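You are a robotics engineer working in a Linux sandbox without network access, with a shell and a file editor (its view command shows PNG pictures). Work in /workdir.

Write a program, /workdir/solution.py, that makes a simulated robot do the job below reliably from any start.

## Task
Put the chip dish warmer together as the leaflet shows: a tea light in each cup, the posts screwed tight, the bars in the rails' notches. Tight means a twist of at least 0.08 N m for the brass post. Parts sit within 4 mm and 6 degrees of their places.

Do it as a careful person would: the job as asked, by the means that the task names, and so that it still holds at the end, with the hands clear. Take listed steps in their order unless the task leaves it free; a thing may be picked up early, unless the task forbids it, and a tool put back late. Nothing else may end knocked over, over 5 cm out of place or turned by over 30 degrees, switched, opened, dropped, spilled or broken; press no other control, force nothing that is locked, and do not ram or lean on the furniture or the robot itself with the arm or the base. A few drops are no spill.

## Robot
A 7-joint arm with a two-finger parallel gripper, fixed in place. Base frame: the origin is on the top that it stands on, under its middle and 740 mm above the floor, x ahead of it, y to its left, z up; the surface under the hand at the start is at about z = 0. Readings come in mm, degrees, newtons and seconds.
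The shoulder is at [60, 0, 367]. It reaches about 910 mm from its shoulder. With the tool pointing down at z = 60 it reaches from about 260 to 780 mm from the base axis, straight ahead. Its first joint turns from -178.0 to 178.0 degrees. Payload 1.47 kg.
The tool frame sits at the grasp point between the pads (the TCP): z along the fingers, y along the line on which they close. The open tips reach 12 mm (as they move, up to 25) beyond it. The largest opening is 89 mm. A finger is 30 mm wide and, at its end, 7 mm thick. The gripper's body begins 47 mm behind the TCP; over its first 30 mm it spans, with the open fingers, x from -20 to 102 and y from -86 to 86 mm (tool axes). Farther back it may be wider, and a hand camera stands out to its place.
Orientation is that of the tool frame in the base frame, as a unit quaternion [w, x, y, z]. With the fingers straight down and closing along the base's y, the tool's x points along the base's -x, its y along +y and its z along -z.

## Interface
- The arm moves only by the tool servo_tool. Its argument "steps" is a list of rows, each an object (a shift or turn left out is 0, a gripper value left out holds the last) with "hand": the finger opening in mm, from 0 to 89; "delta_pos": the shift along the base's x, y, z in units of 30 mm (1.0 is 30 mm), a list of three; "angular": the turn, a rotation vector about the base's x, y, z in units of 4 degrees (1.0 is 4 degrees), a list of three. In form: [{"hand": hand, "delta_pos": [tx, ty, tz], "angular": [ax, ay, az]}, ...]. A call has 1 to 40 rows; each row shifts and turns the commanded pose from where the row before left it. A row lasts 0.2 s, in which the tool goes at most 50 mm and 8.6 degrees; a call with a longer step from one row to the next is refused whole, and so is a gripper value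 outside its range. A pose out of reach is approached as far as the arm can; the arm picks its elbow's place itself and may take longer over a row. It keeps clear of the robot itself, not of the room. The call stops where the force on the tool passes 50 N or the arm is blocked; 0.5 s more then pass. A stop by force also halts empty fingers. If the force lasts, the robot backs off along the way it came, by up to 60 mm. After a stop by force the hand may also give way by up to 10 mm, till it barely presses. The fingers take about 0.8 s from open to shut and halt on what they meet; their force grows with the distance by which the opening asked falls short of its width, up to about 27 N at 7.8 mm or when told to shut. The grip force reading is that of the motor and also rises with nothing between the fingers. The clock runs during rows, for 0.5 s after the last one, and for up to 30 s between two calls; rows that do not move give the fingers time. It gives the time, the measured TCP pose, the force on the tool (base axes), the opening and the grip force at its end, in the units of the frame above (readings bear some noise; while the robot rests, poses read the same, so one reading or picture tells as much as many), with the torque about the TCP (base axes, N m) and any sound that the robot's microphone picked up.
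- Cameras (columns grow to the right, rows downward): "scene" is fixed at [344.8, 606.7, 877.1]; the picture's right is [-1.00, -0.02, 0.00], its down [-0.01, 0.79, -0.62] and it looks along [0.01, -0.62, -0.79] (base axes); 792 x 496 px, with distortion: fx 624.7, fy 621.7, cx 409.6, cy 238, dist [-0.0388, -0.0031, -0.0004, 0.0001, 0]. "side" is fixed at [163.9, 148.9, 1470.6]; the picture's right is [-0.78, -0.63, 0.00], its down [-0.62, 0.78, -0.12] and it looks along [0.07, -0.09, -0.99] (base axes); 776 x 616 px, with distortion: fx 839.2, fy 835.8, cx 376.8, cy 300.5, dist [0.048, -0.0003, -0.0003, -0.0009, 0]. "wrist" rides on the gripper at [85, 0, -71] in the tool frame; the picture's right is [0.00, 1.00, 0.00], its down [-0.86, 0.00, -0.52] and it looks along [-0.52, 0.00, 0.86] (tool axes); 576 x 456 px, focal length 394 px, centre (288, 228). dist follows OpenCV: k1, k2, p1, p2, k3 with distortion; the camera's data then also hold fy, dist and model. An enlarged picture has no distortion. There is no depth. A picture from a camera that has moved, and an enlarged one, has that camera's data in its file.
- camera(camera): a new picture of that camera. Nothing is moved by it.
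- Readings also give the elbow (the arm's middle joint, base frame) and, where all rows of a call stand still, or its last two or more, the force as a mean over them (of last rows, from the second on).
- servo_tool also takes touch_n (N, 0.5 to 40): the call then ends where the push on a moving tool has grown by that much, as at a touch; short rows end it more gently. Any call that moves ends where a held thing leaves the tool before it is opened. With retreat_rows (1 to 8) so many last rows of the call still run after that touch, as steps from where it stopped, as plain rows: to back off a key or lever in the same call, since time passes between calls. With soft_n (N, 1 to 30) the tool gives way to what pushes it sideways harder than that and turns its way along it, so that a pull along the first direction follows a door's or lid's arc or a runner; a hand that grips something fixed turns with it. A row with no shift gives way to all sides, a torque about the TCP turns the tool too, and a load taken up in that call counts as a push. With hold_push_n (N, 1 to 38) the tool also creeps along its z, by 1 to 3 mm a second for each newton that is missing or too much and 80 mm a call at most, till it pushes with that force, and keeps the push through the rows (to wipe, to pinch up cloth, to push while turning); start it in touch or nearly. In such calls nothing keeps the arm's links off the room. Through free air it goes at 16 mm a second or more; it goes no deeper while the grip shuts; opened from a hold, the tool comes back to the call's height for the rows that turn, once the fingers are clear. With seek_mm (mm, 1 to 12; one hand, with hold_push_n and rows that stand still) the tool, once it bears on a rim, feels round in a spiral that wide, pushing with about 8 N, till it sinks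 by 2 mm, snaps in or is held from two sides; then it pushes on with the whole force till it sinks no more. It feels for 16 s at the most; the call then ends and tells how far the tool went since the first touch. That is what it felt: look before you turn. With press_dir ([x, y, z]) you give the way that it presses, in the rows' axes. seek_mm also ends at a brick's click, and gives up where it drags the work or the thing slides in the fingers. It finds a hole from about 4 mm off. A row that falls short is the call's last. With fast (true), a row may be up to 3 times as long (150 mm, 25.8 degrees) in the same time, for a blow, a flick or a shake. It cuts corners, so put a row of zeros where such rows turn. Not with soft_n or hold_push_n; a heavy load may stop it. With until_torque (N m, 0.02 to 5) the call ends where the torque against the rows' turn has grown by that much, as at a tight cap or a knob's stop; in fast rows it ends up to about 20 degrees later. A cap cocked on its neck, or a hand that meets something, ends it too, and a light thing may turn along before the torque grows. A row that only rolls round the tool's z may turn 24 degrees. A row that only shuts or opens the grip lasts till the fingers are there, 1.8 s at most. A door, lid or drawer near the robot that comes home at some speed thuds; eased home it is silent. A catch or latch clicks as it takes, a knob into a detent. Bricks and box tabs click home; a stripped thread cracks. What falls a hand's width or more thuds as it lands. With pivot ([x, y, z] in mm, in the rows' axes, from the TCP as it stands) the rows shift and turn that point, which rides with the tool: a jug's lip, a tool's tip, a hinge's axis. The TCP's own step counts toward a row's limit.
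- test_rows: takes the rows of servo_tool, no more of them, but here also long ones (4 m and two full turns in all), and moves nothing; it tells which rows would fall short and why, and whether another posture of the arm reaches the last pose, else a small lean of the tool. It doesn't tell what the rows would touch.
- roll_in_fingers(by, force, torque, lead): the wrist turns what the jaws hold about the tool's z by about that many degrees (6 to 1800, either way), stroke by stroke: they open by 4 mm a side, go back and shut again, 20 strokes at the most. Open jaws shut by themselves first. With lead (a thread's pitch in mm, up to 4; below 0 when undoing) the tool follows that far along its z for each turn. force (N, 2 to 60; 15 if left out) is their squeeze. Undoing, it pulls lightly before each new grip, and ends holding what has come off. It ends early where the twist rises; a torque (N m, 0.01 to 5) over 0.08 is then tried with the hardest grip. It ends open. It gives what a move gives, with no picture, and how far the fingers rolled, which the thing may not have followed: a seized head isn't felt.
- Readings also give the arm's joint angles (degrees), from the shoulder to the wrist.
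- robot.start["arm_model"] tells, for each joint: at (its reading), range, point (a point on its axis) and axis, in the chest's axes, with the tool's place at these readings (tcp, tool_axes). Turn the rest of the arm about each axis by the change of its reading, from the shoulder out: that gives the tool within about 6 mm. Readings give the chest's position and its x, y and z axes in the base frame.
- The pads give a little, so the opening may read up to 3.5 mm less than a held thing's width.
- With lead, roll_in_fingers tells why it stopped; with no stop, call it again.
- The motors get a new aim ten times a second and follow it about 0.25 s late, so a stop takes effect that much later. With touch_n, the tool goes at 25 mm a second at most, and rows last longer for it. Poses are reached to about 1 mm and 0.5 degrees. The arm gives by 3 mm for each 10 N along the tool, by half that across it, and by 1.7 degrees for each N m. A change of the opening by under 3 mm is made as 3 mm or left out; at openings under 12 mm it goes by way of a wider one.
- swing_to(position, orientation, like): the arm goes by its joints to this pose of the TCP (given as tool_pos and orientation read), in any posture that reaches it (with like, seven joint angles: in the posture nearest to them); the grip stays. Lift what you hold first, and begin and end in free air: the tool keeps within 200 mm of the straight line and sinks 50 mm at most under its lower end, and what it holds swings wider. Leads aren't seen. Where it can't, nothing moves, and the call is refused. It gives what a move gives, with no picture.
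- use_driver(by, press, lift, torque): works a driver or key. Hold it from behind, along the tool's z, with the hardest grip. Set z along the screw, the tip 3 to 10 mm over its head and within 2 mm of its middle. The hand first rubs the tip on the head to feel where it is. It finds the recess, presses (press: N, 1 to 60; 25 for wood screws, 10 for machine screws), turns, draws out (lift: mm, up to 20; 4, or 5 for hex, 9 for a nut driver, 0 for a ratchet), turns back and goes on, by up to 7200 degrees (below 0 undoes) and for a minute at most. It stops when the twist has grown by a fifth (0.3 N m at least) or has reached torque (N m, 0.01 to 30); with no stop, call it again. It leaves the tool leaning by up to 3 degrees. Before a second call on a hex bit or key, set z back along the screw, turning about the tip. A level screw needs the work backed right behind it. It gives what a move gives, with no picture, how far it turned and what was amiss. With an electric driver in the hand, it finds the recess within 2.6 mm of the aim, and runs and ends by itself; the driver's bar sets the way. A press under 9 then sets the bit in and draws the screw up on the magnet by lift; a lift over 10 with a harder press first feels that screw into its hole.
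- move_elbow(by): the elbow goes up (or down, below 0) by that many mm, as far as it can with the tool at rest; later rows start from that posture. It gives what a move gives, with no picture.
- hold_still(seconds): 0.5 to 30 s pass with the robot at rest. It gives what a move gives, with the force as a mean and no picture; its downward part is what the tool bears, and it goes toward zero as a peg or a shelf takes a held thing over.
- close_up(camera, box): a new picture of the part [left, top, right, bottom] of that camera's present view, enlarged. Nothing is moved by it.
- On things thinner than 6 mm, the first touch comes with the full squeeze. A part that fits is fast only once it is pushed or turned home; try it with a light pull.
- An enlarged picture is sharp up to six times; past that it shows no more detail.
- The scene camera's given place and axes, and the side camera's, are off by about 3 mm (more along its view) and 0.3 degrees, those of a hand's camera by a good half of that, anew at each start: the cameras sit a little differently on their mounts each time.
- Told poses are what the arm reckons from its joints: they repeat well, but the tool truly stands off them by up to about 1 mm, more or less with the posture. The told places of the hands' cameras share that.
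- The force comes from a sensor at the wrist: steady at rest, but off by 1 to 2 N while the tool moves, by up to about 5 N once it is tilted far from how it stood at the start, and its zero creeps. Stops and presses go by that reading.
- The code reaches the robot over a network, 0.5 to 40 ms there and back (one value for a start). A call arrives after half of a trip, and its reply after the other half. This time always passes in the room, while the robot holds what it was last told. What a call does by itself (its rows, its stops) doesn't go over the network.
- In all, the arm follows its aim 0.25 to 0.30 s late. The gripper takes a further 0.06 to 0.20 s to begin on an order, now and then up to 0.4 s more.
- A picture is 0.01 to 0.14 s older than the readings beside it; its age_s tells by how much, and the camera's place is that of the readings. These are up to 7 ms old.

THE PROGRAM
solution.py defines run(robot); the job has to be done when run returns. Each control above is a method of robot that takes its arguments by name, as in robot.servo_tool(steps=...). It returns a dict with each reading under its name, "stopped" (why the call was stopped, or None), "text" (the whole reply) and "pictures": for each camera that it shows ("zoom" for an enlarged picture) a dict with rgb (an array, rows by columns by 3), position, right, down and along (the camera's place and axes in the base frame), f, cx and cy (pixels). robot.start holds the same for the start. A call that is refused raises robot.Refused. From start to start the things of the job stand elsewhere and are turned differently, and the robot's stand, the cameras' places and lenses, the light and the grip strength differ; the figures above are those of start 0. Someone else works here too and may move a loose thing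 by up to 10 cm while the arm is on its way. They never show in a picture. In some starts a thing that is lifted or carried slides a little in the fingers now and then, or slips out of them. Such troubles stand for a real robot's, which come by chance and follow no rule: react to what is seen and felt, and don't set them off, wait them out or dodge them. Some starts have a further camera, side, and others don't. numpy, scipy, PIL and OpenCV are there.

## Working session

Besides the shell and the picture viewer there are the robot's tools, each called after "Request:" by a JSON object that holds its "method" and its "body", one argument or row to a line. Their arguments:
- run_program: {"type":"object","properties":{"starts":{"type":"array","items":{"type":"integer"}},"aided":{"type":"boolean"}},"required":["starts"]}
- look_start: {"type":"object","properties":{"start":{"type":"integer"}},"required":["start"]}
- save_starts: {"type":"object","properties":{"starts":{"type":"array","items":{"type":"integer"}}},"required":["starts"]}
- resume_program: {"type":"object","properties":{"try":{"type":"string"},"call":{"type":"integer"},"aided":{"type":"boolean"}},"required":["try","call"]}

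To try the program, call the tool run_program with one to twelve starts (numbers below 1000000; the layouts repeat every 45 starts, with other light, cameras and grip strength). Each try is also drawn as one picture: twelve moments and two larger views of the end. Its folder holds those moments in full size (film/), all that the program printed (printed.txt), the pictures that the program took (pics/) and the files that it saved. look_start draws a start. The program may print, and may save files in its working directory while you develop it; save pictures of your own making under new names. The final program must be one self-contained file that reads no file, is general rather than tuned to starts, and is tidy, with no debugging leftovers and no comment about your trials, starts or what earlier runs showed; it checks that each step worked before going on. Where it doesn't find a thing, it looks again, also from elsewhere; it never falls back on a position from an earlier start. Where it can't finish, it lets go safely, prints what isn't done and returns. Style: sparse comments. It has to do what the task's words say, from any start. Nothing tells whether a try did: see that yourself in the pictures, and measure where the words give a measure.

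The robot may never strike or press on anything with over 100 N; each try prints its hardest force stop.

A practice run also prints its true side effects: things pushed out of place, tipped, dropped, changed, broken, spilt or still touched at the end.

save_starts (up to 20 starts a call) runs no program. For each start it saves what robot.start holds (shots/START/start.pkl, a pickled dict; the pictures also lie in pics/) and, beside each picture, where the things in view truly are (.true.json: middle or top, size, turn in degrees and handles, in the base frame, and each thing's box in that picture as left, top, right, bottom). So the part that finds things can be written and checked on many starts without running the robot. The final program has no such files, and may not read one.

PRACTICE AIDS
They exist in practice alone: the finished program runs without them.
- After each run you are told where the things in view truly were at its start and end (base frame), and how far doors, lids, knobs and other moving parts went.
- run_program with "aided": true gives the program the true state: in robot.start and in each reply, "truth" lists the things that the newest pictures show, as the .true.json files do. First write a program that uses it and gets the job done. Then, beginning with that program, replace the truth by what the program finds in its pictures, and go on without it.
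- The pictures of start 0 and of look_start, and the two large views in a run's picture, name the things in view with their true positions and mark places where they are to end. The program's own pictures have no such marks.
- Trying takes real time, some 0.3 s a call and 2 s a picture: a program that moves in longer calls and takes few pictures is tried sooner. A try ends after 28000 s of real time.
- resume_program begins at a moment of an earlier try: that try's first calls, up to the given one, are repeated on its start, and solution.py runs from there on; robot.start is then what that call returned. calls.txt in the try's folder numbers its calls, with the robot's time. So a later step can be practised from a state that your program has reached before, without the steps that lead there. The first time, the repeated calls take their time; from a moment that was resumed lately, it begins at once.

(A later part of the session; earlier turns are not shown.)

```bash
cd /workdir && cat src/d_vision.py src/e_room.py
```

```text
# ---------------------------------------------------------------- vision

def ramp(value, low, high):
    return np.clip((value - low) / (high - low), 0, 1)


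def cross2(a, b):
    return a[..., 0] * b[..., 1] - a[..., 1] * b[..., 0]


def sample(image, uv):
    uv = np.asarray(uv, np.float32)
    return cv2.remap(image, uv[..., 0], uv[..., 1], cv2.INTER_LINEAR, borderMode=cv2.BORDER_REPLICATE)


def stencil(size, outlines):
    mask = np.zeros(size, np.uint8)
    for uv in outlines:
        hull = cv2.convexHull(np.round(np.clip(uv, -9000, 9000) * 16).astype(np.int32))
        cv2.fillConvexPoly(mask, hull, 1, shift=4)
    return mask


def grown(mask, by):
    return cv2.dilate(mask, cv2.getStructuringElement(cv2.MORPH_ELLIPSE, (2 * by + 1, 2 * by + 1)))


def closed(mask, size):
    return cv2.morphologyEx(mask, cv2.MORPH_CLOSE, np.ones((size, size), np.uint8))


def camera_of(picture):
    axes = np.column_stack([picture[k] for k in ("right", "down", "along")])
    return Pose(picture["position"], Rotation.from_matrix(axes).as_matrix())


def neutral(a, b):
    return ramp(a, 0.15, 0.08) * ramp(b - a, 0.22, 0.14)


def brass(light, a, b):
    """Yellow, and the highlights that it encloses."""
    yellow = ramp(b - 0.3 * a, 0.42, 0.65)
    return closed(np.maximum(yellow, closed(yellow, 25) * ramp(light + b - a, 5.2, 5.35)), 5)


# Each takes a pixel's log brightness, log red/green and log green/blue, and gives 0 to 1.
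COLOURS = {
    "red": lambda light, a, b: ramp(a - b, 0.05, 0.25) * ramp(a, 0.15, 0.3),
    "brass": brass,
    "pale": lambda light, a, b: neutral(a, b) * ramp(light, 4.1, 4.5),
    "dark": lambda light, a, b: np.maximum(neutral(a, b) * ramp(light, 5.2, 4.9),
                                           ramp(light + 1.5 * b, 4.25, 3.95) * ramp(a, -0.12, -0.04)),
    "wood": lambda light, a, b: ramp(a, 0.05, 0.15) * ramp(b, 0.08, 0.2),
}


class View:
    """One picture with its camera; `open` marks the pixels that nothing known hides."""

    def __init__(self, picture, camera, cast=(0.08, 0.11)):
        self.camera = camera
        self.focal = np.array([picture["f"], picture.get("fy", picture["f"])], float)
        self.centre = np.array([picture["cx"], picture["cy"]], float) - 0.5
        self.dist = picture.get("dist")
        self.rgb = cv2.GaussianBlur(picture["rgb"].astype(np.float32), (0, 0), 0.8)
        logs = np.log(self.rgb + 6)
        self.tone = np.dstack([logs.mean(2), logs[..., 0] - logs[..., 1] - cast[0],
                               logs[..., 1] - logs[..., 2] - cast[1]]).astype(np.float32)
        self.open = np.zeros(logs.shape[:2], np.float32)
        self.open[2:-2, 2:-2] = 1
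        self.colours = {}

    def project(self, points):
        c = self.camera.local(points)
        xy = c[..., :2] / np.maximum(c[..., 2:], 5.0)
        if self.dist is not None:
            r2 = np.minimum((xy ** 2).sum(-1, keepdims=True), 1.5)
            xy = xy * (1 + r2 * (self.dist[0] + r2 * self.dist[1]))
        return xy * self.focal + self.centre

    def without(self, placed, margin=2):
        """The same view with these (shape, pose) pairs blanked out."""
        outlines = []
        for shape, pose in placed:
            for solid in shape.solids:
                points = pose(solid.corners)
                if self.camera.local(points)[:, 2].min() < 20:
                    points = pose(solid.skin(max(10, shape.radius / 15)))
                    points = points[self.camera.local(points)[:, 2] > 20]
                if len(points):
                    outlines.append(self.project(points))
        view = copy.copy(self)
        view.open = self.open * (1 - grown(stencil(self.open.shape, outlines), margin))
        return view

    def sees(self, points):
        return sample(self.open, self.project(points)[None])[0] > 0.99

    def colour(self, name):
        if name not in self.colours:
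            self.colours[name] = COLOURS[name](*np.moveaxis(self.tone, 2, 0)).astype(np.float32)
        return self.colours[name]

    def at_height(self, point, z):
        """The point at height z that shows in the same place."""
        ray = point - self.camera.p
        return self.camera.p + ray * (z - self.camera.p[2]) / ray[2]


def outside(points, loop):
    return (cross2(np.roll(loop, -1, 0) - loop, points[:, None] - loop) < 0).any(1)


def outline(shape, pose, view):
    """Points on the visible edges, their outward normals in the picture and which lie on the silhouette."""
    eye = pose.local(view.camera.p)[2]
    marks = [m for m in shape.marks if eye > m[0, 2]] + [m for m in shape.under if eye < m[0, 2]]
    hulls, loops = shape.hulls_at(pose), []
    for corners in hulls + marks:
        points = pose(corners)
        uv = view.project(points)
        order = cv2.convexHull(uv.astype(np.float32), returnPoints=False).ravel()
        loops.append((points[order], uv[order]))
    found = []
    for i, (points, uv) in enumerate(loops):
        side = np.roll(uv, -1, 0) - uv
        along = np.roll(points, -1, 0) - points
        ends = np.concatenate([[0], np.cumsum(np.linalg.norm(along, axis=1))])
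        step = np.clip(ends[-1] / 70, 0.8, 3)
        at = np.arange(step / 2, max(ends[-1], step), step)
        k = np.minimum(np.searchsorted(ends, at, side="right"), len(points)) - 1
        spots = points[k] + unit(along[k]) * (at - ends[k])[:, None]
        normals = unit(side[k])[:, ::-1] * [1, -1]
        keep = view.sees(spots)
        if i < len(hulls):
            beyond = view.project(spots) + normals
            low, high = beyond.min(0), beyond.max(0)
            for j, (_, other) in enumerate(loops[:len(hulls)]):
                if j != i and (other.min(0) < high).all() and (other.max(0) > low).all():
                    keep &= outside(beyond, other)
        elif shape.hollow and i > len(hulls):
            keep &= ~outside(view.project(spots) + 2 * normals, loops[len(hulls)][1])
        found.append((spots[keep], normals[keep], np.full(keep.sum(), i < len(hulls))))
    return [np.concatenate(column) for column in zip(*found)]


def edge_offsets(shape, pose, view, reach):
    """For each outline point: how it moves with the pose, how far off the picture's edge is, and its strength."""
    spots, normals, outer = outline(shape, pose, view)
    if len(spots) == 0:
        return np.zeros((0, 6)), np.zeros(0), np.zeros(0)
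    c = view.camera.local(spots)
    scale = view.focal[0] / c[:, 2]
    span = int(np.clip(2 * reach * np.median(scale), 3, 40))
    steps = np.arange(-span - 3, span + 4)
    uv = view.project(spots)[:, None] + normals[:, None] * steps[:, None]
    tone, member, rgb = (sample(image, uv) for image in (view.tone, view.colour(shape.colour), view.rgb))
    jump = np.linalg.norm((tone[:, 4:-2] - tone[:, 2:-4]) * [1.0, 2.0, 1.5], axis=2)
    leaving = np.clip(member[:, :-6] + member[:, 1:-5] - member[:, 5:-1] - member[:, 6:], 0, 2) / 2
    strength = jump / (jump + 0.2) * np.where(outer[:, None], 0.3 + 0.7 * leaving, 0.6)
    strength *= sample(view.open, uv[:, 3:-3])
    steps = steps[3:-3]
    width = np.maximum(reach * scale, 1.2)[:, None]
    k = np.clip((strength * np.exp(-0.5 * (steps / width) ** 2)).argmax(1), 1, len(steps) - 2)
    rows = np.arange(len(k))
    weight = strength[rows, k]
    slope = np.linalg.norm(rgb[:, 4:-2] - rgb[:, 2:-4], axis=2)
    k = np.clip(k + np.argmax([slope[rows, k + d] for d in (-1, 0, 1)], axis=0) - 1, 1, len(steps) - 2)
    before, peak, after = (slope[rows, k + d] for d in (-1, 0, 1))
    fine = np.clip((after - before) / np.maximum(2 * (2 * peak - before - after), 1e-6), -0.5, 0.5)
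    push = np.column_stack([normals, -(normals * c[:, :2]).sum(1) / c[:, 2]]) @ view.camera.R.T
    return np.hstack([push, np.radians(np.cross(spots - pose.p, push))]), (steps[k] + fine) / scale, weight


def fit(shape, start, views, slack, frame=np.eye(3), reach=4.0):
    """Pulls the shape's outline onto the edges in the views. `slack` says how far the pose may stray
    from `start` along and about the axes of `frame`. Returns a score from 0 to 1 and the pose."""
    axes = np.kron(np.eye(2), frame)
    prior = axes @ np.diag(1 / np.array(slack, float) ** 2) @ axes.T
    pose = start
    for width in np.geomspace(reach, 0.5, 7):
        J, offset, strength = map(np.concatenate, zip(*[edge_offsets(shape, pose, v, width) for v in views]))
        if len(offset) < 12:
            return 0.0, start
        strayed = np.concatenate([pose.p - start.p, turn_vector(pose.R @ start.R.T)])
        step = np.zeros(6)
        for spread in (width, width / 2, width / 3):
            weight = strength / (1 + ((offset - J @ step) / max(spread, 0.35)) ** 2) ** 2 / max(width, 1.0) ** 2
            step = np.linalg.solve(J.T * weight @ J + prior, J.T * weight @ offset - prior @ strayed)
        pose = Pose(pose.p + step[:3], turn(step[3:]) @ pose.R)
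    return float(np.mean(strength * np.exp(-0.5 * ((offset - J @ step) / 0.7) ** 2))), pose


def best_fit(shape, starts, views, slack, **options):
    return max((fit(shape, start, views, slack, **options) for start in starts), key=lambda found: found[0])


def filled(shape, pose, views):
    """The share of the silhouette that has the shape's colour, and the largest share of it in one view."""
    hits = seen = share = 0.0
    for view in views:
        outlines = [view.project(pose(h)) for h in shape.hulls_at(pose)]
        area = stencil(view.open.shape, outlines) * view.open
        hits, seen = hits + (area * view.colour(shape.colour)).sum(), seen + area.sum()
        share = max(share, view.sees(pose(shape.skin)).mean())
    return hits / max(seen, 1.0), share


def blotches(view, colour, footprint, yaws, frame, extent, count, around=None):
    """Level poses in `frame` at which a patch of this colour has the footprint's outline."""
    cell = 2.0
    u, v = np.meshgrid(np.arange(*extent[:2], cell), np.arange(*extent[2:], cell))
    uv = view.project(frame(np.dstack([u, v, 0 * u])))
    known = sample(view.open, uv)
    if known.sum() < 100:
        return []
    left, top, width, height = cv2.boundingRect((known > 0).astype(np.uint8))
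    u, v, uv, known = (a[top:top + height, left:left + width] for a in (u, v, uv, known))
    inner = sample(view.colour(colour), uv)
    outer = 1 - inner if around is None else sample(view.colour(around), uv)
    inner, outer = (a * known + 0.5 * (1 - known) for a in (inner, outer))
    half = int(max(np.linalg.norm(f[:, :2], axis=1).max() for f in footprint) / cell) + 9
    best, best_yaw = np.zeros_like(inner), np.zeros_like(inner)
    for yaw in yaws:
        inside = stencil((2 * half + 1,) * 2, [flat(0, 0, 0, yaw)(f)[:, :2] / cell + half for f in footprint])
        rim = grown(inside, 7) - grown(inside, 3)
        means = [cv2.filter2D(image - 0.5, -1, (k / k.sum()).astype(np.float32), borderType=cv2.BORDER_CONSTANT) + 0.5
                 for image, k in ((inner, inside), (outer, rim))]
        score = means[0] * means[1]
        best_yaw[score > best] = yaw
        best = np.maximum(best, score)
    found = []
    while len(found) < count and best.max() > 0.3:
        k = np.unravel_index(best.argmax(), best.shape)
        spot = flat(u[k], v[k], 0, best_yaw[k])
        found.append(frame * spot)
        cv2.circle(best, (int(k[1]), int(k[0])), 6, 0, -1)
        best *= 1 - grown(stencil(best.shape, [(spot(f)[:, :2] - (u[0, 0], v[0, 0])) / cell for f in footprint]), 3)
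    return found


# ---------------------------------------------------------------- the room

class Thing:
    """A part; `seat` is its pose on the plate once it is installed."""

    def __init__(self, shape, pose, seat=None):
        self.shape, self.pose, self.seat = shape, pose, seat


class Room:
    def __init__(self, plate):
        self.plate = Thing(PLATE, plate)
        self.board = Pose((*plate.p[:2], BOARD_TOP), plate.R)
        self.things, self.failed_grasps, self.tried_seats = [], [], []

    def move_plate(self, pose):
        self.plate.pose = pose
        for thing in self.things:
            if thing.seat:
                thing.pose = pose * thing.seat

    def loose(self, shape):
        return [t for t in self.things if t.shape is shape and not t.seat]

    def installed(self, shape):
        return [(t.shape, t.pose) for t in self.things if t.shape is shape and t.seat]

    def placed(self, skip=()):
        return [(t.shape, t.pose) for t in [self.plate] + self.things if t not in skip]

    def fixtures(self):
        return [(STAND, Pose()), (LEAFLET, self.board * LEAFLET_PLACE), (WALL, self.board)]

    def headroom(self, points):
        """From each point to the nearest of the large obstacles."""
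        bulk = self.fixtures() + [(WARMER, self.plate.pose), (BOARD, self.board.shifted(30 * Z))]
        return np.min([shape.distance(pose.local(points)) for shape, pose in bulk], axis=0)

    def support(self, point):
        for shape, pose in ((PLATE, self.plate.pose), (BOARD, self.board)):
            if shape.solids[0].distance(pose.local(point) * [1, 1, 0] - Z) < 0:
                return pose.p[2]
        return TABLE_TOP

    def distance(self, points, skip=(), ground=True):
        """From each point to the nearest obstacle, up to 40 mm."""
        free = np.minimum(points[:, 2] - TABLE_TOP if ground else 40, np.full(len(points), 40.0))
        span = Box(*np.stack([points.min(0), points.max(0)], 1).ravel())
        obstacles = self.placed(skip) + self.fixtures() + [(BOARD, self.board)] * ground
        for gap, (shape, pose) in zip(span.distance(np.array([pose.p for _, pose in obstacles])), obstacles):
            if gap < shape.radius + 40:
                local = pose.local(points)
                close = shape.bounds.distance(local) < free
                if close.any():
                    free[close] = np.minimum(free[close], shape.distance(local[close]))
        return free

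    def clearance(self, tools, width, skip=()):
        """The least spare room round the hand at these poses."""
        skin, needed = hand_skin(round(width))
        return (self.distance(np.vstack([t(skin) for t in tools]), skip) - np.tile(needed, len(tools))).min()


def wrist_of(tool):
    return tool((0, 0, -246)) - SHOULDER


def strain(tool):
    """How awkward a pose is for the arm; infinite where it is out of reach."""
    wrist = wrist_of(tool)
    radius, span, twist = across(wrist), np.linalg.norm(wrist), abs(twist_of(tool))
    if radius < 197 or span > 710 or twist > 140 or tool.R[2, 2] > -0.3:
        return math.inf
    return (max(0, 255 - radius) / 30) ** 2 + (max(0, span - 600) / 40) ** 2 + (twist / 75) ** 2


def arcs(start, goal, height, bulge=0):
    """Paths that go round the robot from start to goal, not under `height` and `bulge` farther out."""
    a, b = start.p - SHOULDER, goal.p - SHOULDER
    sweep = wrap(heading(b) - heading(a))
    spin = sweep + twist_of(goal) - twist_of(start)
    tilt = turn_vector(turn(Z, -spin) @ goal.R @ start.R.T)
    length = math.hypot(math.radians(sweep) * (max(across(a), across(b)) + bulge), across(b) - across(a))
    n = int(max(length / 47, math.hypot(spin, np.linalg.norm(tilt)) / 8)) + 1
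    poses = []
    for t in np.linspace(0, 1, n + 1):
        p = turn(Z, heading(a) + t * sweep) @ X * (across(a) + t * (across(b) - across(a)) + bulge) + SHOULDER
        p[2] = max(height, start.p[2] + t * (goal.p[2] - start.p[2]))
        poses.append(Pose(p, turn(Z, t * spin) @ turn(tilt, t) @ start.R))
    top = poses[0].p[2]
    vias = [start.at_height(top)] + [poses[0].at_height(min(top, start.p[2] + bulge / 2))] * (bulge > 0)
    return [[via] + poses + [goal.at_height(poses[-1].p[2]), goal] for via in vias]


def in_steps(start, path, mm, degrees=8.4):
    poses = []
    for a, b in zip([start] + path, path):
        shift, spin = b.p - a.p, turn_vector(b.R @ a.R.T)
        n = math.ceil(max(np.linalg.norm(shift) / mm, np.linalg.norm(spin) / degrees) - 1e-3)
        poses += [Pose(a.p + shift * k / n, turn(spin, k / n) @ a.R) for k in range(1, n + 1)]
    return poses
```

```bash
cd /workdir && cat src/f_arm.py src/g_find.py
```

```text
# ---------------------------------------------------------------- the arm

MAST = np.array([-100.0, 172.0])
JOINT_ROOM = np.array([25, 18, 25, 0, 25, 45, 18])


def jammed(stopped):
    return bool(stopped) and ("blocked" in stopped or "out of reach" in stopped)


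class Linkage:
    """The arm's joints. They follow the tool with the least motion, so that postures can be foreseen.
    All methods work on many postures at once."""

    def __init__(self, start):
        model, chest = start["arm_model"], np.array(start["chest position"])
        self.zero, (self.low, self.high) = np.array(model["at"]), np.transpose(model["range"])
        self.axes, self.points = np.array(model["axis"]), model["point"] + chest
        self.tool = Pose(model["tcp"] + chest, np.transpose(model["tool_axes"]))
        self.stuck = []

    def place(self, joints):
        """The joints' axes and points on them, and the tool's position and axes."""
        R, p = np.tile(np.eye(3), (len(joints), 1, 1)), np.zeros((len(joints), 3))
        axes, points = [], []
        for axis, point, angles in zip(self.axes, self.points, np.radians(joints - self.zero).T):
            axes.append(R @ axis)
            points.append(R @ point + p)
            R = R @ Rotation.from_rotvec(angles[:, None] * axis).as_matrix()
            p = points[-1] - R @ point
        return np.stack(axes, 1), np.stack(points, 1), R @ self.tool.p + p, R @ self.tool.R

    def toward(self, joints, pose, rounds=2):
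        for _ in range(rounds):
            axes, points, p, R = self.place(joints)
            J = np.concatenate([np.cross(axes, p[:, None] - points) / 300, axes], 2)
            error = np.hstack([(pose.p - p) / 300, Rotation.from_matrix(pose.R @ R.transpose(0, 2, 1)).as_rotvec()])
            step = J @ np.linalg.solve(J.transpose(0, 2, 1) @ J + 1e-3 * np.eye(6), error[..., None])
            joints = joints + np.degrees(step[..., 0])
        return joints

    def unease(self, joints, room):
        """Grows near a joint's limit or the camera's mast, as the wrist's motor nears the shoulder's or an obstacle,
        where four joints line up, with the elbow low, and near postures in which the arm has got stuck."""
        axes, points = self.place(joints)[:2]
        shoulder, wrist = (points[:, [k]] + axes[:, [k]] * [[0], [out]] for k, out in ((1, 62), (5, -48)))
        links = np.concatenate([points[:, 2:4], (points[:, [1, 3]] + points[:, [2, 4]]) / 2], 1)
        to_limit = np.minimum(joints - self.low, self.high - joints)
        lacks = [(JOINT_ROOM - to_limit) / 8, (np.minimum(JOINT_ROOM, 10) - to_limit) / 3,
                 (110 - np.linalg.norm(links[..., :2] - MAST, axis=2).min(1)) / 25,
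                 (160 - np.linalg.norm(shoulder[:, None] - wrist[:, :, None], axis=3).min((1, 2))) / 6,
                 (75 - room.headroom(wrist.reshape(-1, 3)).reshape(-1, 2).min(1)) / 6,
                 (32 - np.abs(joints[:, [1, 5]]).max(1)) / 8, (440 - points[:, 3, 2]) / 30]
        lacks += [(25 - np.abs(joints - stuck).max(1)) / 6 for stuck in self.stuck]
        return (np.maximum(np.column_stack(lacks), 0) ** 2).sum(1)

    def forecast(self, joints, start, path, rolling, room):
        """The worst unease on the way. To roll by the last joint alone, the arm has to end well bent."""
        worst = np.zeros(len(joints))
        for pose in in_steps(start, path, 30, 6) or [start]:
            joints = self.toward(joints, pose)
            worst = np.maximum(worst, self.unease(joints, room))
        return worst + rolling * (np.maximum(46 - np.abs(joints[:, [1, 5]]).max(1), 0) / 5) ** 2

    def postures(self, pose):
        """Postures with the elbow all round for a pose with the tool straight down."""
        way = heading(pose.p - SHOULDER)
        guesses = [[way + a, -25 - a * a / 170, -0.8 * a, 140, -0.6 * a, 62 + a * a / 260, a / 2]
                   for a in range(-100, 101, 10)]
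        joints = self.toward(np.array(guesses), pose, 10)
        return wrap(np.vstack([joints, joints * [1, -1, 1, 1, 1, 1, 1] + [180, 0, 180, 0, 0, 0, 0]]))


class Arm:
    """Keeps the measured pose (`tool`) and the commanded one (`aim`), from which rows count."""

    def __init__(self, robot):
        self.robot, self.linkage = robot, Linkage(robot.start)
        self.note(robot.start)
        self.aim = self.tool
        self.mount = self.tool.inv() * camera_of(robot.start["pictures"]["wrist"])

    def note(self, reply):
        w, x, y, z = reply["orientation"]
        self.tool = Pose(reply["tool_pos"], Rotation.from_quat([x, y, z, w]).as_matrix())
        self.width, self.joints = reply["gripper_width"], np.array(reply["joint angles"])
        self.force, self.torque = np.array(reply["wrist_force"]), np.array(reply["wrist_torque"])
        self.reply = reply

    def rows(self, poses):
        return [{"delta_pos": list((b.p - a.p) / 30), "angular": list(turn_vector(b.R @ a.R.T) / 4)}
                for a, b in zip([self.aim] + poses, poses)]

    def follow(self, path, step=49.0, degrees=8.4, hand=None, wait=0, rest=0, **options):
        """Runs through the poses, with still rows before and after; returns why it stopped short, or None."""
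        poses = [self.aim] * wait + (in_steps(self.aim, path, step, degrees) or [self.aim])
        poses += poses[-1:] * rest
        for k in range(0, len(poses), 40):
            part = poses[k:k + 40]
            rows = self.rows(part)
            if hand is not None:
                rows[0]["hand"] = float(hand)
            self.note(self.robot.servo_tool(steps=rows, **options))
            stopped = self.reply["stopped"] or next((key for key in self.reply if "out of reach" in key), None)
            if stopped and "row's line" in stopped:
                way = unit(part[-1].p - self.aim.p)
                self.aim = Pose(part[-1].p + way * (way @ (self.tool.p - part[-1].p)), part[-1].R)
            else:
                self.aim = self.tool if stopped else part[-1]
            if jammed(stopped):
                self.linkage.stuck = self.linkage.stuck[-3:] + [self.joints]
            if stopped:
                return stopped
        return None

    def move(self, path, **options):
        stopped = self.follow(path, **options)
        if stopped:
            raise Setback(stopped)

    def roll(self, by, at, per_row, **options):
        """Goes to a point close by and rolls there about the tool's axis."""
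        start, angles = Pose(at, self.aim.R), np.linspace(0, by, math.ceil(abs(by) / per_row) + 1)
        return self.follow([start * flat(0, 0, 0, angle) for angle in angles], degrees=per_row, **options)

    def align(self, goal, tolerance=0.4):
        """Corrects the aim till the tool is measured to be right over the goal."""
        for _ in range(3):
            error = (goal.p - self.tool.p) * [1, 1, 0]
            if not self.tool.near(Pose(self.tool.p + error, goal.R), tolerance, tolerance):
                self.move([Pose(self.aim.p + error, goal.R @ self.tool.R.T @ self.aim.R)])

    def call(self, control, **arguments):
        """A control that moves the arm by itself; False if it is refused."""
        try:
            self.note(getattr(self.robot, control)(**arguments))
        except self.robot.Refused:
            return False
        self.aim = self.tool
        return True

    def settle(self):
        """In free air: makes sure that the tool is at the aim."""
        if not self.tool.near(self.aim, 2, 1.2):
            goal, self.aim = self.aim, self.tool
            self.move([goal], rest=2)

    def swing(self, goal, like):
        x, y, z, w = Rotation.from_matrix(goal.R).as_quat()
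        return self.call("swing_to", position=list(goal.p), orientation=[w, x, y, z], like=list(like))

    def picture(self):
        return self.robot.camera(camera="wrist")["pictures"]["wrist"], self.tool, self.width

    def view(self, picture, tool, width):
        return View(picture, tool * self.mount).without([(fingers(round(width)), tool), (STAND, Pose())])

    def calibrate(self, pictures):
        """Corrects the camera's place from pictures of the open fingers."""
        views = [View(picture, self.mount) for picture, _, _ in pictures]
        unused = Shape("", None, mirrored(15, 50, 70, -40, -3) + [Box(5, 15, -60, 60, -40, -22)])
        views = [view.without([(unused, Pose())], 0) for view in views]
        starts = [Pose(p) for p in itertools.product((-1.5, 1.5), repeat=3)]
        score, seen = best_fit(OPEN_TIPS, starts, views, (3, 3, 3, 0.01, 0.01, 0.01), reach=2.5)
        if score > 0.2:
            self.mount = self.mount.shifted(-seen.p)


# ---------------------------------------------------------------- finding things

def find_plate(view, near=None):
    """Rough poses of the plate, with its y axis toward the robot."""
    frame, reach = (near, 260) if near else (flat(300, 0, PLATE_TOP), 600)
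    found = blotches(view.without([(STAND, Pose())]), "dark", PLATE.hulls, range(0, 180, 3), frame,
                     (-reach, reach, -reach, reach), 3, around="wood")
    return [p if p.local(SHOULDER)[1] > 0 else p.turned(Z, 180) for p in found]


FOOTPRINTS = {CUP: ([circle(22, 0)], [0]), LIGHT: ([circle(18, 0)], [0]),
              POST: ([rectangle(-24, 24, -10, 10, 0)], range(0, 180, 15)),
              RAIL: ([rectangle(-124, 124, -10, 10, 0)], range(0, 180, 3)),
              BAR: ([rectangle(-76, 76, -6, 6, 0)], range(0, 180, 4))}
ATTITUDES = {CUP: [np.eye(3)], LIGHT: [np.eye(3)], POST: [turn(Y, 90), turn(Y, -90), np.eye(3)],
             RAIL: [np.eye(3), turn(X, 90), turn(X, -90)], BAR: [np.eye(3), turn(X, 90)]}
COUNTS = {RAIL: 2, BAR: 4, CUP: 3, POST: 4, LIGHT: 3}
# How far a fit may stray along and about the axes.
LEVEL, TILTED, FREE = (8, 8, 0.5, 0.1, 0.1, 8), (8, 8, 1.5, 4, 4, 8), (3, 3, 3, 6, 6, 6)
SNUG = (0.7, 0.7, 0.7, 0.1, 0.1, 0.1)


def upright(pose):
    return pose.R[2, 2] > 0.75


def showing(shape, R):
    """From the shape's centre to the middle of what shows of it."""
    return {LIGHT: 9.5 * Z, POST: -7.5 * R[:, 2], RAIL: 5 * Z}.get(shape, 0 * Z)


def resting_poses(shape, spot, view, room):
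    """The ways in which the shape may rest so as to show at this spot, each with its slack."""
    local = room.board.local(spot.p) * [1, 1, 0]
    gaps = np.concatenate([local - BOARD.bounds.high, BOARD.bounds.low - local])[[0, 1, 3, 4]]
    outward = room.board.R @ (X, Y, -X, -Y)[gaps.argmax()]
    rests = [(np.eye(3), room.support(spot.p), LEVEL)]
    if abs(gaps.max()) < 32:
        rests = [(np.eye(3), BOARD_TOP, LEVEL), (np.eye(3), TABLE_TOP, LEVEL),
                 (turn(np.cross(Z, outward), 23), BOARD_TOP - 3, TILTED)]
    poses = []
    for attitude, (tilt, ground, slack) in itertools.product(ATTITUDES[shape], rests):
        R = tilt @ spot.R @ attitude
        middle = showing(shape, R)
        height = ground - (shape.corners @ attitude[2]).min() + middle[2]
        if shape is BAR and R[:, 2] @ outward < -0.5:  # it has tipped off the board, top first
            R = R @ turn(X, 180)
        poses.append((Pose(view.at_height(spot.p, height) - middle, R), slack))
    return poses


def spot_of(shape, pose):
    """The inverse of `resting_poses`: where the shape shows, with its length along x."""
    length = pose.R[:, 2 if shape is POST else 0]
    return Pose(pose.p + showing(shape, pose.R), turn(Z, heading(length)))


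def likelihood(shape, pose, slack, room):
    """Less than 1 for a pose that isn't level, floats or sinks in."""
    points = pose(shape.skin)
    foot, over_board = points[:, 2].min(), BOARD.distance(room.board.local(points)).min()
    level = max(abs(foot - room.support(spot_of(shape, pose).p)), -over_board)
    tilted = (abs(foot - TABLE_TOP) + abs(over_board)) / 2
    share, misfit = {LEVEL: (1.0, level), TILTED: (0.95, tilted), FREE: (0.88, min(level, tilted))}[slack]
    return share - np.clip(0.04 * (misfit - 1), 0, 0.2)


def pin_score(post, views):
    """How clearly the pin stands out from the barrel."""
    views = [view.without([(BARREL, post)], 1) for view in views]
    return fit(PIN, post, views, SNUG, reach=1.0)[0]


def fit_resting(shape, starts, views, room):
    """The likeliest fit from these starts."""
    def attempt(start, slack, reach=4.0):
        score, pose = fit(shape, start, views, slack, reach=reach)
        return score * likelihood(shape, pose, slack, room), pose, slack

    best = max((attempt(*start) for start in starts), key=first)
    if shape in (BAR, RAIL, POST):
        length = best[1].R[:, 2 if shape is POST else 0] * shape.radius
        best = max([best] + [attempt(best[1].shifted(k * length), best[2]) for k in (-0.3, -0.15, 0.15, 0.3)], key=first)
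    score, pose, slack = max(best, attempt(best[1], FREE, 2.0), key=first)
    if shape is POST and not upright(pose):
        other = attempt(pose * END_FOR_END, slack, 2.0)[1]
        pose = other if pin_score(other, views) > pin_score(pose, views) + 0.1 else pose
    return score, pose


def coloured(shape, score, fill):
    """A clear outline makes up for colour lost to highlights. The rails may mirror the dark hand,
    and shadows may pass for a bar."""
    if shape is BAR:
        return score + fill > 1.12
    return fill > (0.25 if shape is RAIL or score > 0.4 else 0.55)


def plausible(shape, score, pose, views):
    fill, share = filled(shape, pose, views)
    foot = pose(shape.corners)[:, 2].min()
    clear = score > (0.34 if shape in (BAR, RAIL) else 0.2)
    return clear and coloured(shape, score, fill) and share > 0.4 and foot > -7


def detect(shape, views, room, count, extent=(-540, 540, -230, 340)):
    """Up to so many things of this shape in the views, the clearest first."""
    footprint, yaws = FOOTPRINTS[shape]
    frame = room.board.shifted((19 if shape is LIGHT else 10) * Z)
    spots, fits = [], []
    for view in views:
        for spot in blotches(view, shape.colour, footprint, yaws, frame, extent, count + 1):
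            if any(np.linalg.norm(spot.p - done) < 10 for done in spots):
                continue
            useful = [v for v in views if v is view or v.sees(spot(np.vstack(footprint))).any()]
            score, pose = fit_resting(shape, resting_poses(shape, spot, view, room), useful, room)
            if plausible(shape, score, pose, useful):
                fits.append((score, pose, useful))
                spots.append(spot.p)
    found = []
    for score, pose, useful in sorted(fits, key=lambda f: -f[0]):
        if plausible(shape, score, pose, [v.without([(shape, p) for p in found]) for v in useful]):
            found.append(pose)
    return [Thing(shape, pose) for pose in found[:count]]
```

```bash
cd /workdir && cat src/h_plan.py
```

```text
# ---------------------------------------------------------------- planning

NOTHING = (math.inf, None, None)
BACK_OFF, SLIDE = 45.0, 30.0
LEANS = {lean: abs(lean) / 12 for lean in range(-30, 31, 10)}
SLANTS = {-40: 1.5, -35: 0.3, -30: 0.3, 45: 1.0, 50: 0.3, 55: 0.0, 60: 0.5}
GRIP_DEPTH = {CUP: 9.5, LIGHT: 9.0, POST: 25.0, RAIL: 12.0, BAR: 12.0}


def to_be_screwed(thing):
    return thing.shape is POST and upright(thing.pose)


def tips_apart(shape):
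    """The opening with which the fingertips bear on the thing's top."""
    return 34 if shape is CUP else 0


def backed(tool, by=BACK_OFF):
    return tool.shifted(-by * tool.R[:, 2])


@functools.lru_cache(None)
def grip_pose(width, depth, lean):
    """The tool in a frame on top of what it grips (x ahead, z up), with the pads so deep and centred."""
    R = facing(0, lean)
    x, z = np.meshgrid(np.arange(-15.0, 16), tip_depth(width) - np.arange(35.0))
    pad = np.stack([x, 0 * x, z], -1).reshape(-1, 3) @ R.T
    bottom = pad[:, 2].min()
    return Pose((-pad[pad[:, 2] < bottom + depth, 0].mean(), 0, -depth - bottom), R)


def top_side(shape, pose):
    """The direction that will point up when the thing rests level, as it lies now."""
    _, y, z = pose.R.T
    if upright(pose):
        return z
    return y * np.sign(y[2]) if shape in (BAR, RAIL) else unit(Z - z * z[2])


def holds(shape, pose, righting):
    """Where the thing can be pinched: the direction along the pads, the part between them, and offsets along them."""
    x, _, z = pose.R.T
    body = pose(shape.solids[0].corners)
    if shape in (BAR, RAIL):
        offsets = (0, -12, 12, -24, 24, -45, 45, -58, 58) if shape is BAR else (0, -10, 10)
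        return [(ahead, body, offsets) for ahead in (x, -x)]
    if upright(pose):
        return [(unit(np.cross(turn(Z, yaw) @ Y, z)), body, [0]) for yaw in range(0, 360, 15)]
    ways = [(ahead, body, (0, -7, 7, -14, 14) if shape is POST else [0]) for ahead in (z, -z)]
    if not righting:
        ways += [(unit(np.cross(ahead, Z)), pose(shape.corners), (-3, 3, -8, 8)) for ahead in (z, -z)]
    return ways


def grasps(shape, pose, righting=False):
    """Ways to take the thing from above: cost, tool pose and width. A quarter turn needs a slanted grasp."""
    up, depth, leans = top_side(shape, pose), GRIP_DEPTH[shape], LEANS
    if upright(pose):
        leans = {0: 0} if shape is POST else LEANS
    elif shape in (BAR, RAIL):
        depth = 11.0 if shape is BAR else 8.5
    else:
        depth, leans = shape.solids[0].radius + 8, SLANTS if righting else LEANS
    for ahead, part, offsets in holds(shape, pose, righting):
        R = np.column_stack([ahead, np.cross(up, ahead), up])
        low, high = (part @ R).min(0), (part @ R).max(0)
        frame, width = Pose(R @ (*(low + high)[:2] / 2, high[2]), R), round(high[1] - low[1])
        for lean, offset in itertools.product(leans, offsets):
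            tool = frame.shifted(offset * ahead) * grip_pose(width, depth, lean)
            if leans is not SLANTS or tool.R[:, 2] @ pose.R[:, 2] < 0:
                cost = abs(offset) / 12 + leans[lean] + 7 * (width > 60)
                yield cost + strain(tool) + strain(backed(tool)) / 2, tool, width


def opening_for(room, tool, width, thing, pose):
    """The widest opening with which the hand can come to the thing at this pose, and what that costs."""
    skin, needed = hand_skin(width)
    if (tool(skin)[:, 2] - needed).min() > room.support(pose.p) and room.clearance([tool], width, [thing]) > 0:
        way = [backed(tool, by) for by in (0, 15, 30, BACK_OFF)]
        for cost, spare in ((0, 22), (1, 15), (3, 9)):
            skin, needed = hand_skin(round(width + spare))
            if (room.clearance(way, width + spare, [thing]) > 0
                    and (thing.shape.distance(pose.local(tool(skin))) > needed).all()):
                cost += 2 * (room.clearance([tool.shifted(6 * Z)], width + spare, [thing]) < 4)
                return cost + (max(0, 125 - room.headroom(wrist_of(tool) + SHOULDER)) / 25) ** 2, width + spare
    return math.inf, None


def best_release(room, thing, held, width, places, now):
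    """The easiest of the (cost, pose) places for a thing so held: cost, place and opening."""
    options = []
    for cost, place in places:
        tool = place * held.inv()
        options.append((cost + strain(tool) + abs(twist_of(tool) - twist_of(now)) / 200, place, tool))
    best = NOTHING
    for cost, place, tool in sorted(options, key=first)[:100]:
        if cost >= best[0]:
            break
        extra, opening = opening_for(room, tool, width, thing, place)
        best = min(best, (cost + extra + strain(backed(tool)) / 2, place, opening), key=first)
    return best


def doubt(room, tool):
    return sum(4 * tool.near(failed, 30, 25) for failed in room.failed_grasps)


def best_grasp(room, thing, places, now=None):
    """The easiest grasp that also serves for one of the places: cost, tool pose, and details
    (the width held, the opening before that, and the tool's pose at that place)."""
    options = []
    righting = not upright(thing.pose) and any(upright(place) for _, place in places)
    for cost, tool, width in grasps(thing.shape, thing.pose, righting):
        options.append((cost + doubt(room, tool) + (0 if now is None or backed(tool).near(now, 10, 9) else 3), tool, width))
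    best, least = NOTHING, min(map(first, places), default=math.inf)
    for cost, tool, width in sorted(options, key=first):
        if cost + least >= best[0] - 0.5:
            break
        extra, opening = opening_for(room, tool, width, thing, thing.pose)
        if cost + extra < best[0]:
            held = tool.inv() * thing.pose
            later, place, _ = best_release(room, thing, held, width, places, tool)
            if place:
                best = min(best, (cost + extra + later, tool, (width, opening, place * held.inv())), key=first)
    return best


def best_slide(room, thing, places):
    """How a thing that can't be gripped is best slid, with the fingertips on its top: cost, tool pose and shift."""
    pose, width, best = thing.pose, tips_apart(thing.shape), NOTHING
    points, spot = pose(thing.shape.skin), spot_of(thing.shape, pose)
    top = points[np.linalg.norm((points - spot.p)[:, :2], axis=1) < 25, 2].max()
    for way in range(0, 360, 30):
        frame = flat(*spot.p[:2], top, heading(spot.R[:, 0]) + way)
        shift = frame.R @ X * SLIDE
        gaps = [room.distance(points + k * shift + 2.5 * Z, [thing], ground=False).min() for k in (0, 0.3, 0.7)]
        if min(gaps) < min(gaps[0] - 1, 3) or room.support(pose.p + shift) != room.support(pose.p):
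            continue
        thing.pose = pose.shifted(0.7 * shift)
        later = min(best_grasp(room, thing, places)[0], 30) + (25 - min(gaps[-1], 25)) / 3
        thing.pose = pose
        for yaw, lean in itertools.product(range(0, 360, 90), (0, -15, -30, 15)):
            tool = frame * flat(-4, 0, 0, yaw) * grip_pose(width, 0.5, lean)
            cost = later + strain(tool) + abs(lean) / 10 + yaw % 180 / 45 + doubt(room, tool)
            if cost < best[0] and room.clearance([backed(tool, 3), backed(tool, 3).shifted(shift)], width, [thing]) > 0:
                best = (cost, tool, shift)
    return best


def turned_places(shape, pose, step=15):
    """The pose and those that look the same."""
    return [(0, pose * flat(0, 0, 0, yaw)) for yaw in range(0, 360, 180 if shape in (BAR, RAIL) else step)]


def free_places(room, thing, attitude=np.eye(3), away_from=None):
    """Roomy places on the board, within easy reach and on the way to the plate, each with its cost."""
    shape, spots = thing.shape, []
    height = -(shape.corners @ attitude[2]).min()
    yaws = range(0, 180, 30) if shape in (BAR, RAIL) else [0]
    for u, v, yaw in itertools.product(range(-360, 361, 30), range(-130, 101, 25), yaws):
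        pose = room.board * flat(u, v, height, yaw) * Pose(R=attitude)
        cost = (across(pose.p - thing.pose.p) + across(pose.p - room.plate.pose.p) / 2) / 150
        cost += abs(across(pose.p - SHOULDER) - 390) / 70
        if (BOARD.distance(room.board.local(pose(shape.corners * 1.15)) * [1, 1, 0] - Z) < 0).all():
            spots.append((cost, pose))
    places = []
    for cost, pose in sorted(spots, key=first):
        points = pose(shape.skin[::3])
        spare = room.distance(points, [thing], ground=False).min()
        if away_from:
            spare = min(spare, PLATE.distance(away_from.local(points)).min())
        if spare > 16:
            places += [(cost + (40 - spare) / 6, Pose(pose.p, p.R @ attitude))
                       for _, p in turned_places(shape, Pose(pose.p, pose.R @ attitude.T), 30)]
            if len(places) >= 200:
                break
    return places


def seat_places(thing, seat):
    """The poses in which the thing can go to this seat. A bar taken on its side goes into the notches aslant
    and settles when it is let go."""
    places = turned_places(thing.shape, seat)
    if upright(thing.pose):
        return places
    side = math.copysign(1, thing.pose.R[2, 1])
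    return [(0, pose * Pose((0, -2.1 * side, 2.5), turn(X, 20 * side))) for _, pose in places]


def righting_places(room, thing):
    """Where a thing on its side can be stood up. A rail is set on its edge and falls the rest of the way."""
    if thing.shape is not RAIL:
        return free_places(room, thing)
    places = free_places(room, thing, turn(X, math.copysign(46, thing.pose.R[2, 1])))
    return [(cost + 2 * lift, pose.shifted(lift * Z)) for cost, pose in places[:40] for lift in (0, 2)]


def resting_places(room, thing, away_from=None):
    """Places for the thing as it lies. One on its side is laid so that it can be righted next."""
    shape = thing.shape

    def later(pose):
        if upright(pose):
            return 0
        if shape in (BAR, RAIL):
            return 8 * abs(pose.R[:, 0] @ unit((pose.p - SHOULDER) * [1, 1, 0]))
        cost, tool, width = min(grasps(shape, pose, righting=True), key=first)
        return cost + opening_for(room, tool, width, thing, pose)[0] if cost < 3 else 12

    attitude = turn_between(top_side(shape, thing.pose) @ thing.pose.R, Z)
    return [(cost + later(pose), pose) for cost, pose in free_places(room, thing, attitude, away_from)]


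def way_out(room, thing):
    """What it costs to bring the thing into the open, the thing, and the places for it."""
    places = resting_places(room, thing)
    cost = best_grasp(room, thing, places)[0]
    return cost if cost < math.inf else 30 + best_slide(room, thing, places)[0], thing, places


def plate_shift(room):
    """A pose near the plate's first one in which the hand can turn over each stud, and the things in its way."""
    def awkwardness(pose):
        cost = 0.0
        for stud in pose([(x, y, 60) for x, y in STUDS]):
            cost += (max(0, 235 - across(stud - SHOULDER)) / 10) ** 2
            cost += (max(0, 58 - STAND.distance(stud)) / 5) ** 2
        return cost + np.linalg.norm(pose.p - room.plate.pose.p) / 40

    def in_the_way(pose):
        return [t for t in room.things if any(PLATE.distance(p.local(t.pose(t.shape.skin))).min() < 8
                                              for p in in_steps(room.plate.pose, [pose], 15))]

    home = room.board.shifted((PLATE_TOP - BOARD_TOP) * Z)
    options = [home.shifted(turn(Z, way) @ X * by).turned(Z, yaw)
               for way, by, yaw in itertools.product(range(0, 360, 10), (20, 30, 40), range(-20, 21, 5))]
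    best = (awkwardness(room.plate.pose) - 3, None, [])
    for cost, pose in sorted(((awkwardness(p) + abs(wrap(heading(p.R[:, 0]) - heading(home.R[:, 0]))) / 20, p)
                              for p in options), key=first):
        if cost >= best[0]:
            break
        blocking = in_the_way(pose)
        best = min(best, (cost + sum(2 if t.shape.radius < 50 else 5 for t in blocking), pose, blocking), key=first)
    return best[1:]
```

```bash
cd /workdir && cat src/i_handle.py
```

```text
# ---------------------------------------------------------------- handling things

SURVEY = [(255, 135), (275, -70), (0, -10), (-280, -60), (-280, 90)]
OUTSKIRTS = [(400, 0), (330, 270), (120, 260), (100, -130), (-120, -130), (-450, 0), (-420, 180)]
OVERHEAD = 45.0
# How a load may have slid along its length.
SLIPS = {BAR: np.outer((-6, -3, 3, 6), X), RAIL: np.outer((-6, -3, 3, 6), X), POST: np.outer(range(-20, 0, 4), Z)}

Load = collections.namedtuple("Load", "thing held width")


class Handler:
    """Looks for things, picks them up and sets them down."""

    def __init__(self, robot):
        self.robot, self.arm = robot, Arm(robot)
        self.room = self.load = self.grasp = None

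    def lowest_part(self, width):
        return self.load.held(self.load.thing.shape.skin) if self.load else fingers(round(width)).corners

    def spare(self, tools, width):
        """The least room round the hand and its load at these poses."""
        skip, part = [self.load.thing] if self.load else [], self.lowest_part(width)
        return min(self.room.clearance(tools, width, skip),
                   self.room.distance(np.vstack([t(part) for t in tools]), skip).min())

    def route(self, goal, width):
        """The lowest path to the goal on which the hand and its load stay clear."""
        arm, part = self.arm, self.lowest_part(width)
        wanted = min(11, self.spare([arm.aim], width) - 2, self.spare([goal], width) - 2)
        nearest = min(215, across(wrist_of(arm.aim)) - 3, across(wrist_of(goal)) - 3)
        lowest = min(arm.aim.p[2], goal.p[2])
        if across(goal.p - arm.aim.p) > 30:
            lowest += max(0, OVERHEAD - min(t.at_height(lowest)(part)[:, 2].min() for t in (arm.aim, goal)))
        best = (min(wanted, 2) - 1, None)
        for rise, bulge in sorted(itertools.product((0, 25, 50, 80, 120, 170, 240), (0, 30, 70, 130)), key=sum):
            for path in arcs(arm.aim, goal, lowest + rise, bulge):
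                tools = in_steps(arm.aim, path, 25) or [goal]
                if best[0] < wanted and min(across(wrist_of(t)) for t in tools) >= nearest:
                    best = max(best, (self.spare(tools, width) - (rise + bulge) / 100, path), key=first)
        return best[1]

    def rise(self, height):
        """Lifts the hand into the open, stepping aside where the arm would meet the robot's body."""
        arm = self.arm
        for way in (0, 90, 0, -90, -90, 180, 0, 90):
            outward = (arm.aim.p - SHOULDER) * [1, 1, 0]
            high = arm.aim.shifted(-max(0, across(outward) - 480) * unit(outward)).at_height(max(arm.aim.p[2], height))
            if not jammed(arm.follow(self.route(high, arm.width) or [high], rest=1)) or arm.tool.p[2] > 200:
                return
            aside = in_steps(arm.aim, [arm.aim.shifted(turn(Z, heading(outward) + way) @ (45, 0, 10))], 10)
            if self.spare(aside, arm.width) > min(2, self.spare([arm.aim], arm.width) - 1):
                arm.follow(aside, touch_n=8)

    def regroup(self, goal, onward, rolling, unease):
        """Swings to a posture high over the goal or to one side of it, if one promises less unease than this."""
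        arm, linkage, way, options = self.arm, self.arm.linkage, heading(goal.p - SHOULDER), []
        for bearing in (way, np.clip(way - 30, -75, 75), np.clip(way + 30, -75, 75)):
            hub = Pose(SHOULDER + turn(Z, bearing) @ (340, 0, -50), facing(bearing))
            postures = linkage.postures(hub)
            costs = linkage.forecast(postures, hub, arcs(hub, goal, goal.p[2] + 40)[0] + onward, rolling, self.room)
            costs += np.abs(postures - arm.joints).max(1) / 150 + abs(bearing - way) / 40
            options += [(cost, hub, posture) for cost, posture in zip(costs, postures) if cost < unease - 1]
        if options:
            self.rise(options[0][1].p[2])
        for _, hub, posture in sorted(options, key=first)[:16]:
            if arm.tool.p[2] < 200 or arm.swing(hub, posture):
                return

    def travel(self, goal, hand=None, onward=(), rolling=False):
        """Goes to the goal, in a posture that also serves for the poses that are to follow."""
        arm, onward = self.arm, list(onward)
        width, bearable = max(hand or 0, arm.width), 9 if self.load else 2.5

        def outlook(path):
            return arm.linkage.forecast(arm.joints[None], arm.aim, path + onward, rolling, self.room)[0]

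        path = self.route(goal, width)
        unease = outlook(path) if path else math.inf
        for _ in range(2):
            if unease > bearable:
                self.regroup(goal, onward, rolling, unease)
                path = self.route(goal, width)
            stopped = arm.follow(path, hand=hand, rest=2) if path else "the way is blocked"
            if stopped and not jammed(stopped):
                break
            unease = math.inf if stopped else outlook([])
            if unease < 2 * bearable:
                break
        if stopped:
            raise Setback(stopped)
        arm.settle()

    def look(self):
        return self.arm.view(*self.arm.picture())

    def picture_of(self, point, distance=340.0, twist=0.0):
        """A picture of the point from as straight above as the arm can take it."""
        options = []
        for lean, side in itertools.product(range(25, -31, -5), (0, -30, 30, -60, 60, -90, 90)):
            R = facing(heading(point - SHOULDER) + twist + side, lean)
            tool = Pose(point - R @ self.arm.mount((0, 0, distance)), R)
            options.append((strain(tool) + abs(lean - 20) / 20 + abs(side) / 60, tool))
        for cost, tool in sorted(options, key=first):
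            if cost < math.inf and self.room.clearance([tool], 89) > 15:
                self.travel(tool, hand=89)
                return self.arm.picture()
        raise Setback("no place to look from")

    def fit_plate(self, view, afresh=False):
        """The plate's pose: near the known one, or wherever the view shows it."""
        room, starts = self.room, [self.room.plate.pose]
        if afresh:
            starts += [fit(PLATE, start, [view], (8, 8, 0.3, 0.05, 0.05, 3))[1]
                       for start in starts + find_plate(view, room.plate.pose)]
            if len(room.installed(RAIL)) == 2:  # they hide most of the plate's outline
                score, pose = best_fit(BOTH_RAILS, starts, [view.without(room.installed(BAR))],
                                       (3, 3, 0.3, 0.05, 0.05, 1.5))
                if score > 0.3:
                    return pose
        view = view.without(room.placed([room.plate]))
        score, pose = best_fit(PLATE_FACE, starts, [view], (2, 2, 0.2, 0.03, 0.03, 0.7), reach=1.6)
        if score < (0.23 if afresh else 0.15) or filled(PLATE_FACE, pose, [view])[0] < 0.75:
            raise Setback("the plate is not where it was")
        return pose

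    def take_stock(self, views):
        """Adds the missing parts that the views show."""
        room = self.room
        for shape, count in COUNTS.items():
            missing = count - sum(t.shape is shape for t in room.things)
            if missing > 0:
                known = room.placed([] if shape is BAR else [room.plate]) + room.fixtures()[:2]
                room.things += detect(shape, [view.without(known) for view in views], room, missing)

    def search(self, near, shape=None):
        """Looks round, beginning at this point, till no part is missing or one of this shape is at hand."""
        room = self.room
        spots = [sorted((room.board((u, v, 0)) for u, v in group), key=lambda p: np.linalg.norm(p - near))
                 for group in (SURVEY, OUTSKIRTS)]
        for point in [near] + spots[0] + spots[1]:
            if len(room.things) >= sum(COUNTS.values()) or room.loose(shape):
                return
            with contextlib.suppress(Setback):
                self.take_stock([self.arm.view(*self.picture_of(point))])

    def refit(self, thing, views):
        """Measures the thing anew; forgets it if it has gone, or has moved between the views."""
        room, shape = self.room, thing.shape
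        starts = resting_poses(shape, spot_of(shape, thing.pose), views[0], room) + [(thing.pose, TILTED)]
        pose = fit_resting(shape, starts, views, room)[1]
        if not all(plausible(shape, fit(shape, pose, [view], SNUG, reach=1.0)[0], pose, [view]) for view in views):
            room.things.remove(thing)
            raise Setback(f"the {shape.name} is not where it was")
        roll = heading(pose.R[2]) - heading(thing.pose.R[2])  # keeps the same side uppermost
        thing.pose = pose * flat(0, 0, 0, roll - wrap(roll, 180) if shape in (BAR, RAIL) else roll)

    def straddle(self, thing, places):
        """Brings the fingers round the thing so that it can go to one of the places."""
        arm, now, from_above = self.arm, None, []
        if thing.shape is POST and not upright(thing.pose):  # seen end on, its ends look alike
            from_above = [arm.view(*self.picture_of(thing.pose.p, 190))]
            self.refit(thing, from_above)
        for _ in range(4):
            _, tool, details = best_grasp(self.room, thing, places, now)
            if tool is None:
                raise Setback(f"no way to take the {thing.shape.name}")
            width, opening, release = details
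            if now and backed(tool).near(now, 10, 9):
                break
            self.grasp, onward = tool, [tool] + arcs(tool, release, release.p[2] + 45)[0]
            self.travel(backed(tool), opening, onward, rolling=to_be_screwed(thing))
            self.refit(thing, [self.look()] + from_above)
            now = arm.aim
        else:
            raise Setback(f"the {thing.shape.name} can't be made out")
        arm.move([backed(tool, 34), tool], step=5, hand=opening, touch_n=6)
        arm.align(tool, 0.4 if to_be_screwed(thing) else 1.3)
        held = arm.tool.inv() * thing.pose
        held.p[1] = (tool.inv() * thing.pose).p[1]
        self.load = Load(thing, held, width)

    def pick(self, thing, places):
        self.straddle(thing, places)
        arm, low, unloaded = self.arm, self.arm.aim, self.arm.force[2]
        arm.move([low.shifted(20 * Z)], step=10, hand=0, wait=2)
        if not self.holding():
            raise Setback(f"the grip missed the {thing.shape.name}")
        if unloaded - arm.force[2] > 9:
            arm.follow([low], step=4)
            self.let_go(self.load.width + 12)
            raise Setback(f"the {thing.shape.name} is stuck")
        self.grasp = None

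    def holding(self):
        return abs(self.arm.width - self.load.width) < 3.6

    def carry(self, places, height):
        """Takes the load to so high over the best of the places; returns that place and the opening for it."""
        thing, held, width = self.load
        _, place, opening = best_release(self.room, thing, held.shifted(1.5 * Z), width, places, self.arm.aim)
        if place is None:
            raise Setback(f"no way to set the {thing.shape.name} down")
        tool = place * held.inv()
        self.travel(tool.shifted(height * Z), onward=[tool], rolling=to_be_screwed(thing))
        return place, min(opening, width + 15)

    def refit_load(self, view):
        """Measures how the load sits between the fingers."""
        (thing, held, width), tool = self.load, self.arm.tool
        if not self.holding():
            raise Setback(f"the {thing.shape.name} has slipped out")
        view = view.without([(t.shape, t.pose) for t in self.room.things if t.shape is thing.shape and t is not thing])
        tries = [(1.0, held, (2, 0.7, 0.7, 0.3, 0.7, 0.3)), (0.88, held, (6, 0.7, 5, 1.5, 8, 1.5))]
        tries += [(0.95, held * Pose(by), (2, 0.7, 1.5, 0.3, 4, 0.3)) for by in SLIPS.get(thing.shape, ())]
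        fits = []
        for share, start, slack in tries:
            score, pose = fit(CLOSE_UP.get(thing.shape, thing.shape), tool * start, [view], slack, tool.R, reach=slack[0])
            fits.append((share * score, pose))
        score, pose = max(fits, key=first)
        if score > 0.15:
            self.load = Load(thing, tool.inv() * pose, width)
        thing.pose = tool * self.load.held

    def lower(self, place, height, tolerance=0.4):
        """Lowers the load onto its place, feeling its way for the last `height`; returns how far it stays above."""
        arm, tool = self.arm, place * self.load.held.inv()
        arm.move([tool.shifted((height + 3) * Z)], step=5, touch_n=8)
        arm.align(tool, tolerance)
        stopped = arm.follow([arm.aim.shifted(-(height + 5.5) * Z)], step=1.8, touch_n=4)
        if not self.holding():
            raise Setback(stopped or "the load has slipped out")
        return arm.tool.p[2] - tool.p[2]

    def let_go(self, opening):
        arm, load = self.arm, self.load
        load.thing.pose, self.load = arm.tool * load.held, None
        arm.follow([backed(arm.aim)], step=15, hand=opening, wait=2, rest=1)

    def set_down(self, places):
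        place, opening = self.carry(places, 25)
        self.refit_load(self.look())
        self.lower(place, 3, tolerance=2)
        self.let_go(opening)

    def slide(self, thing, places):
        """Presses on the thing's top and draws it along; it follows by a part of the way."""
        arm, before = self.arm, thing.pose.p
        _, tool, shift = best_slide(self.room, thing, places)
        if tool is None:
            raise Setback(f"no way to move the {thing.shape.name}")
        self.grasp = tool
        self.travel(backed(tool), tips_apart(thing.shape), onward=[tool, tool.shifted(shift)])
        self.refit(thing, [self.look()])
        tool = tool.shifted(thing.pose.p - before)
        arm.follow([backed(tool, 8), backed(tool, -4)], step=4, touch_n=3)
        arm.follow([arm.aim.shifted(shift)], step=3, wait=2, hold_push_n=7)
        arm.aim = arm.tool
        arm.move([backed(arm.aim)], step=15, rest=1)
        view = self.look().without(self.room.placed([thing, self.room.plate]))
        thing.pose = best_fit(thing.shape, [thing.pose.shifted(k / 5 * shift) for k in range(6)], [view], TILTED)[1]

    def relocate(self, thing, places):
        for _ in range(3):
            if best_grasp(self.room, thing, places)[1]:
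                break
            self.slide(thing, places)
        self.pick(thing, places)
        self.set_down(places)
```

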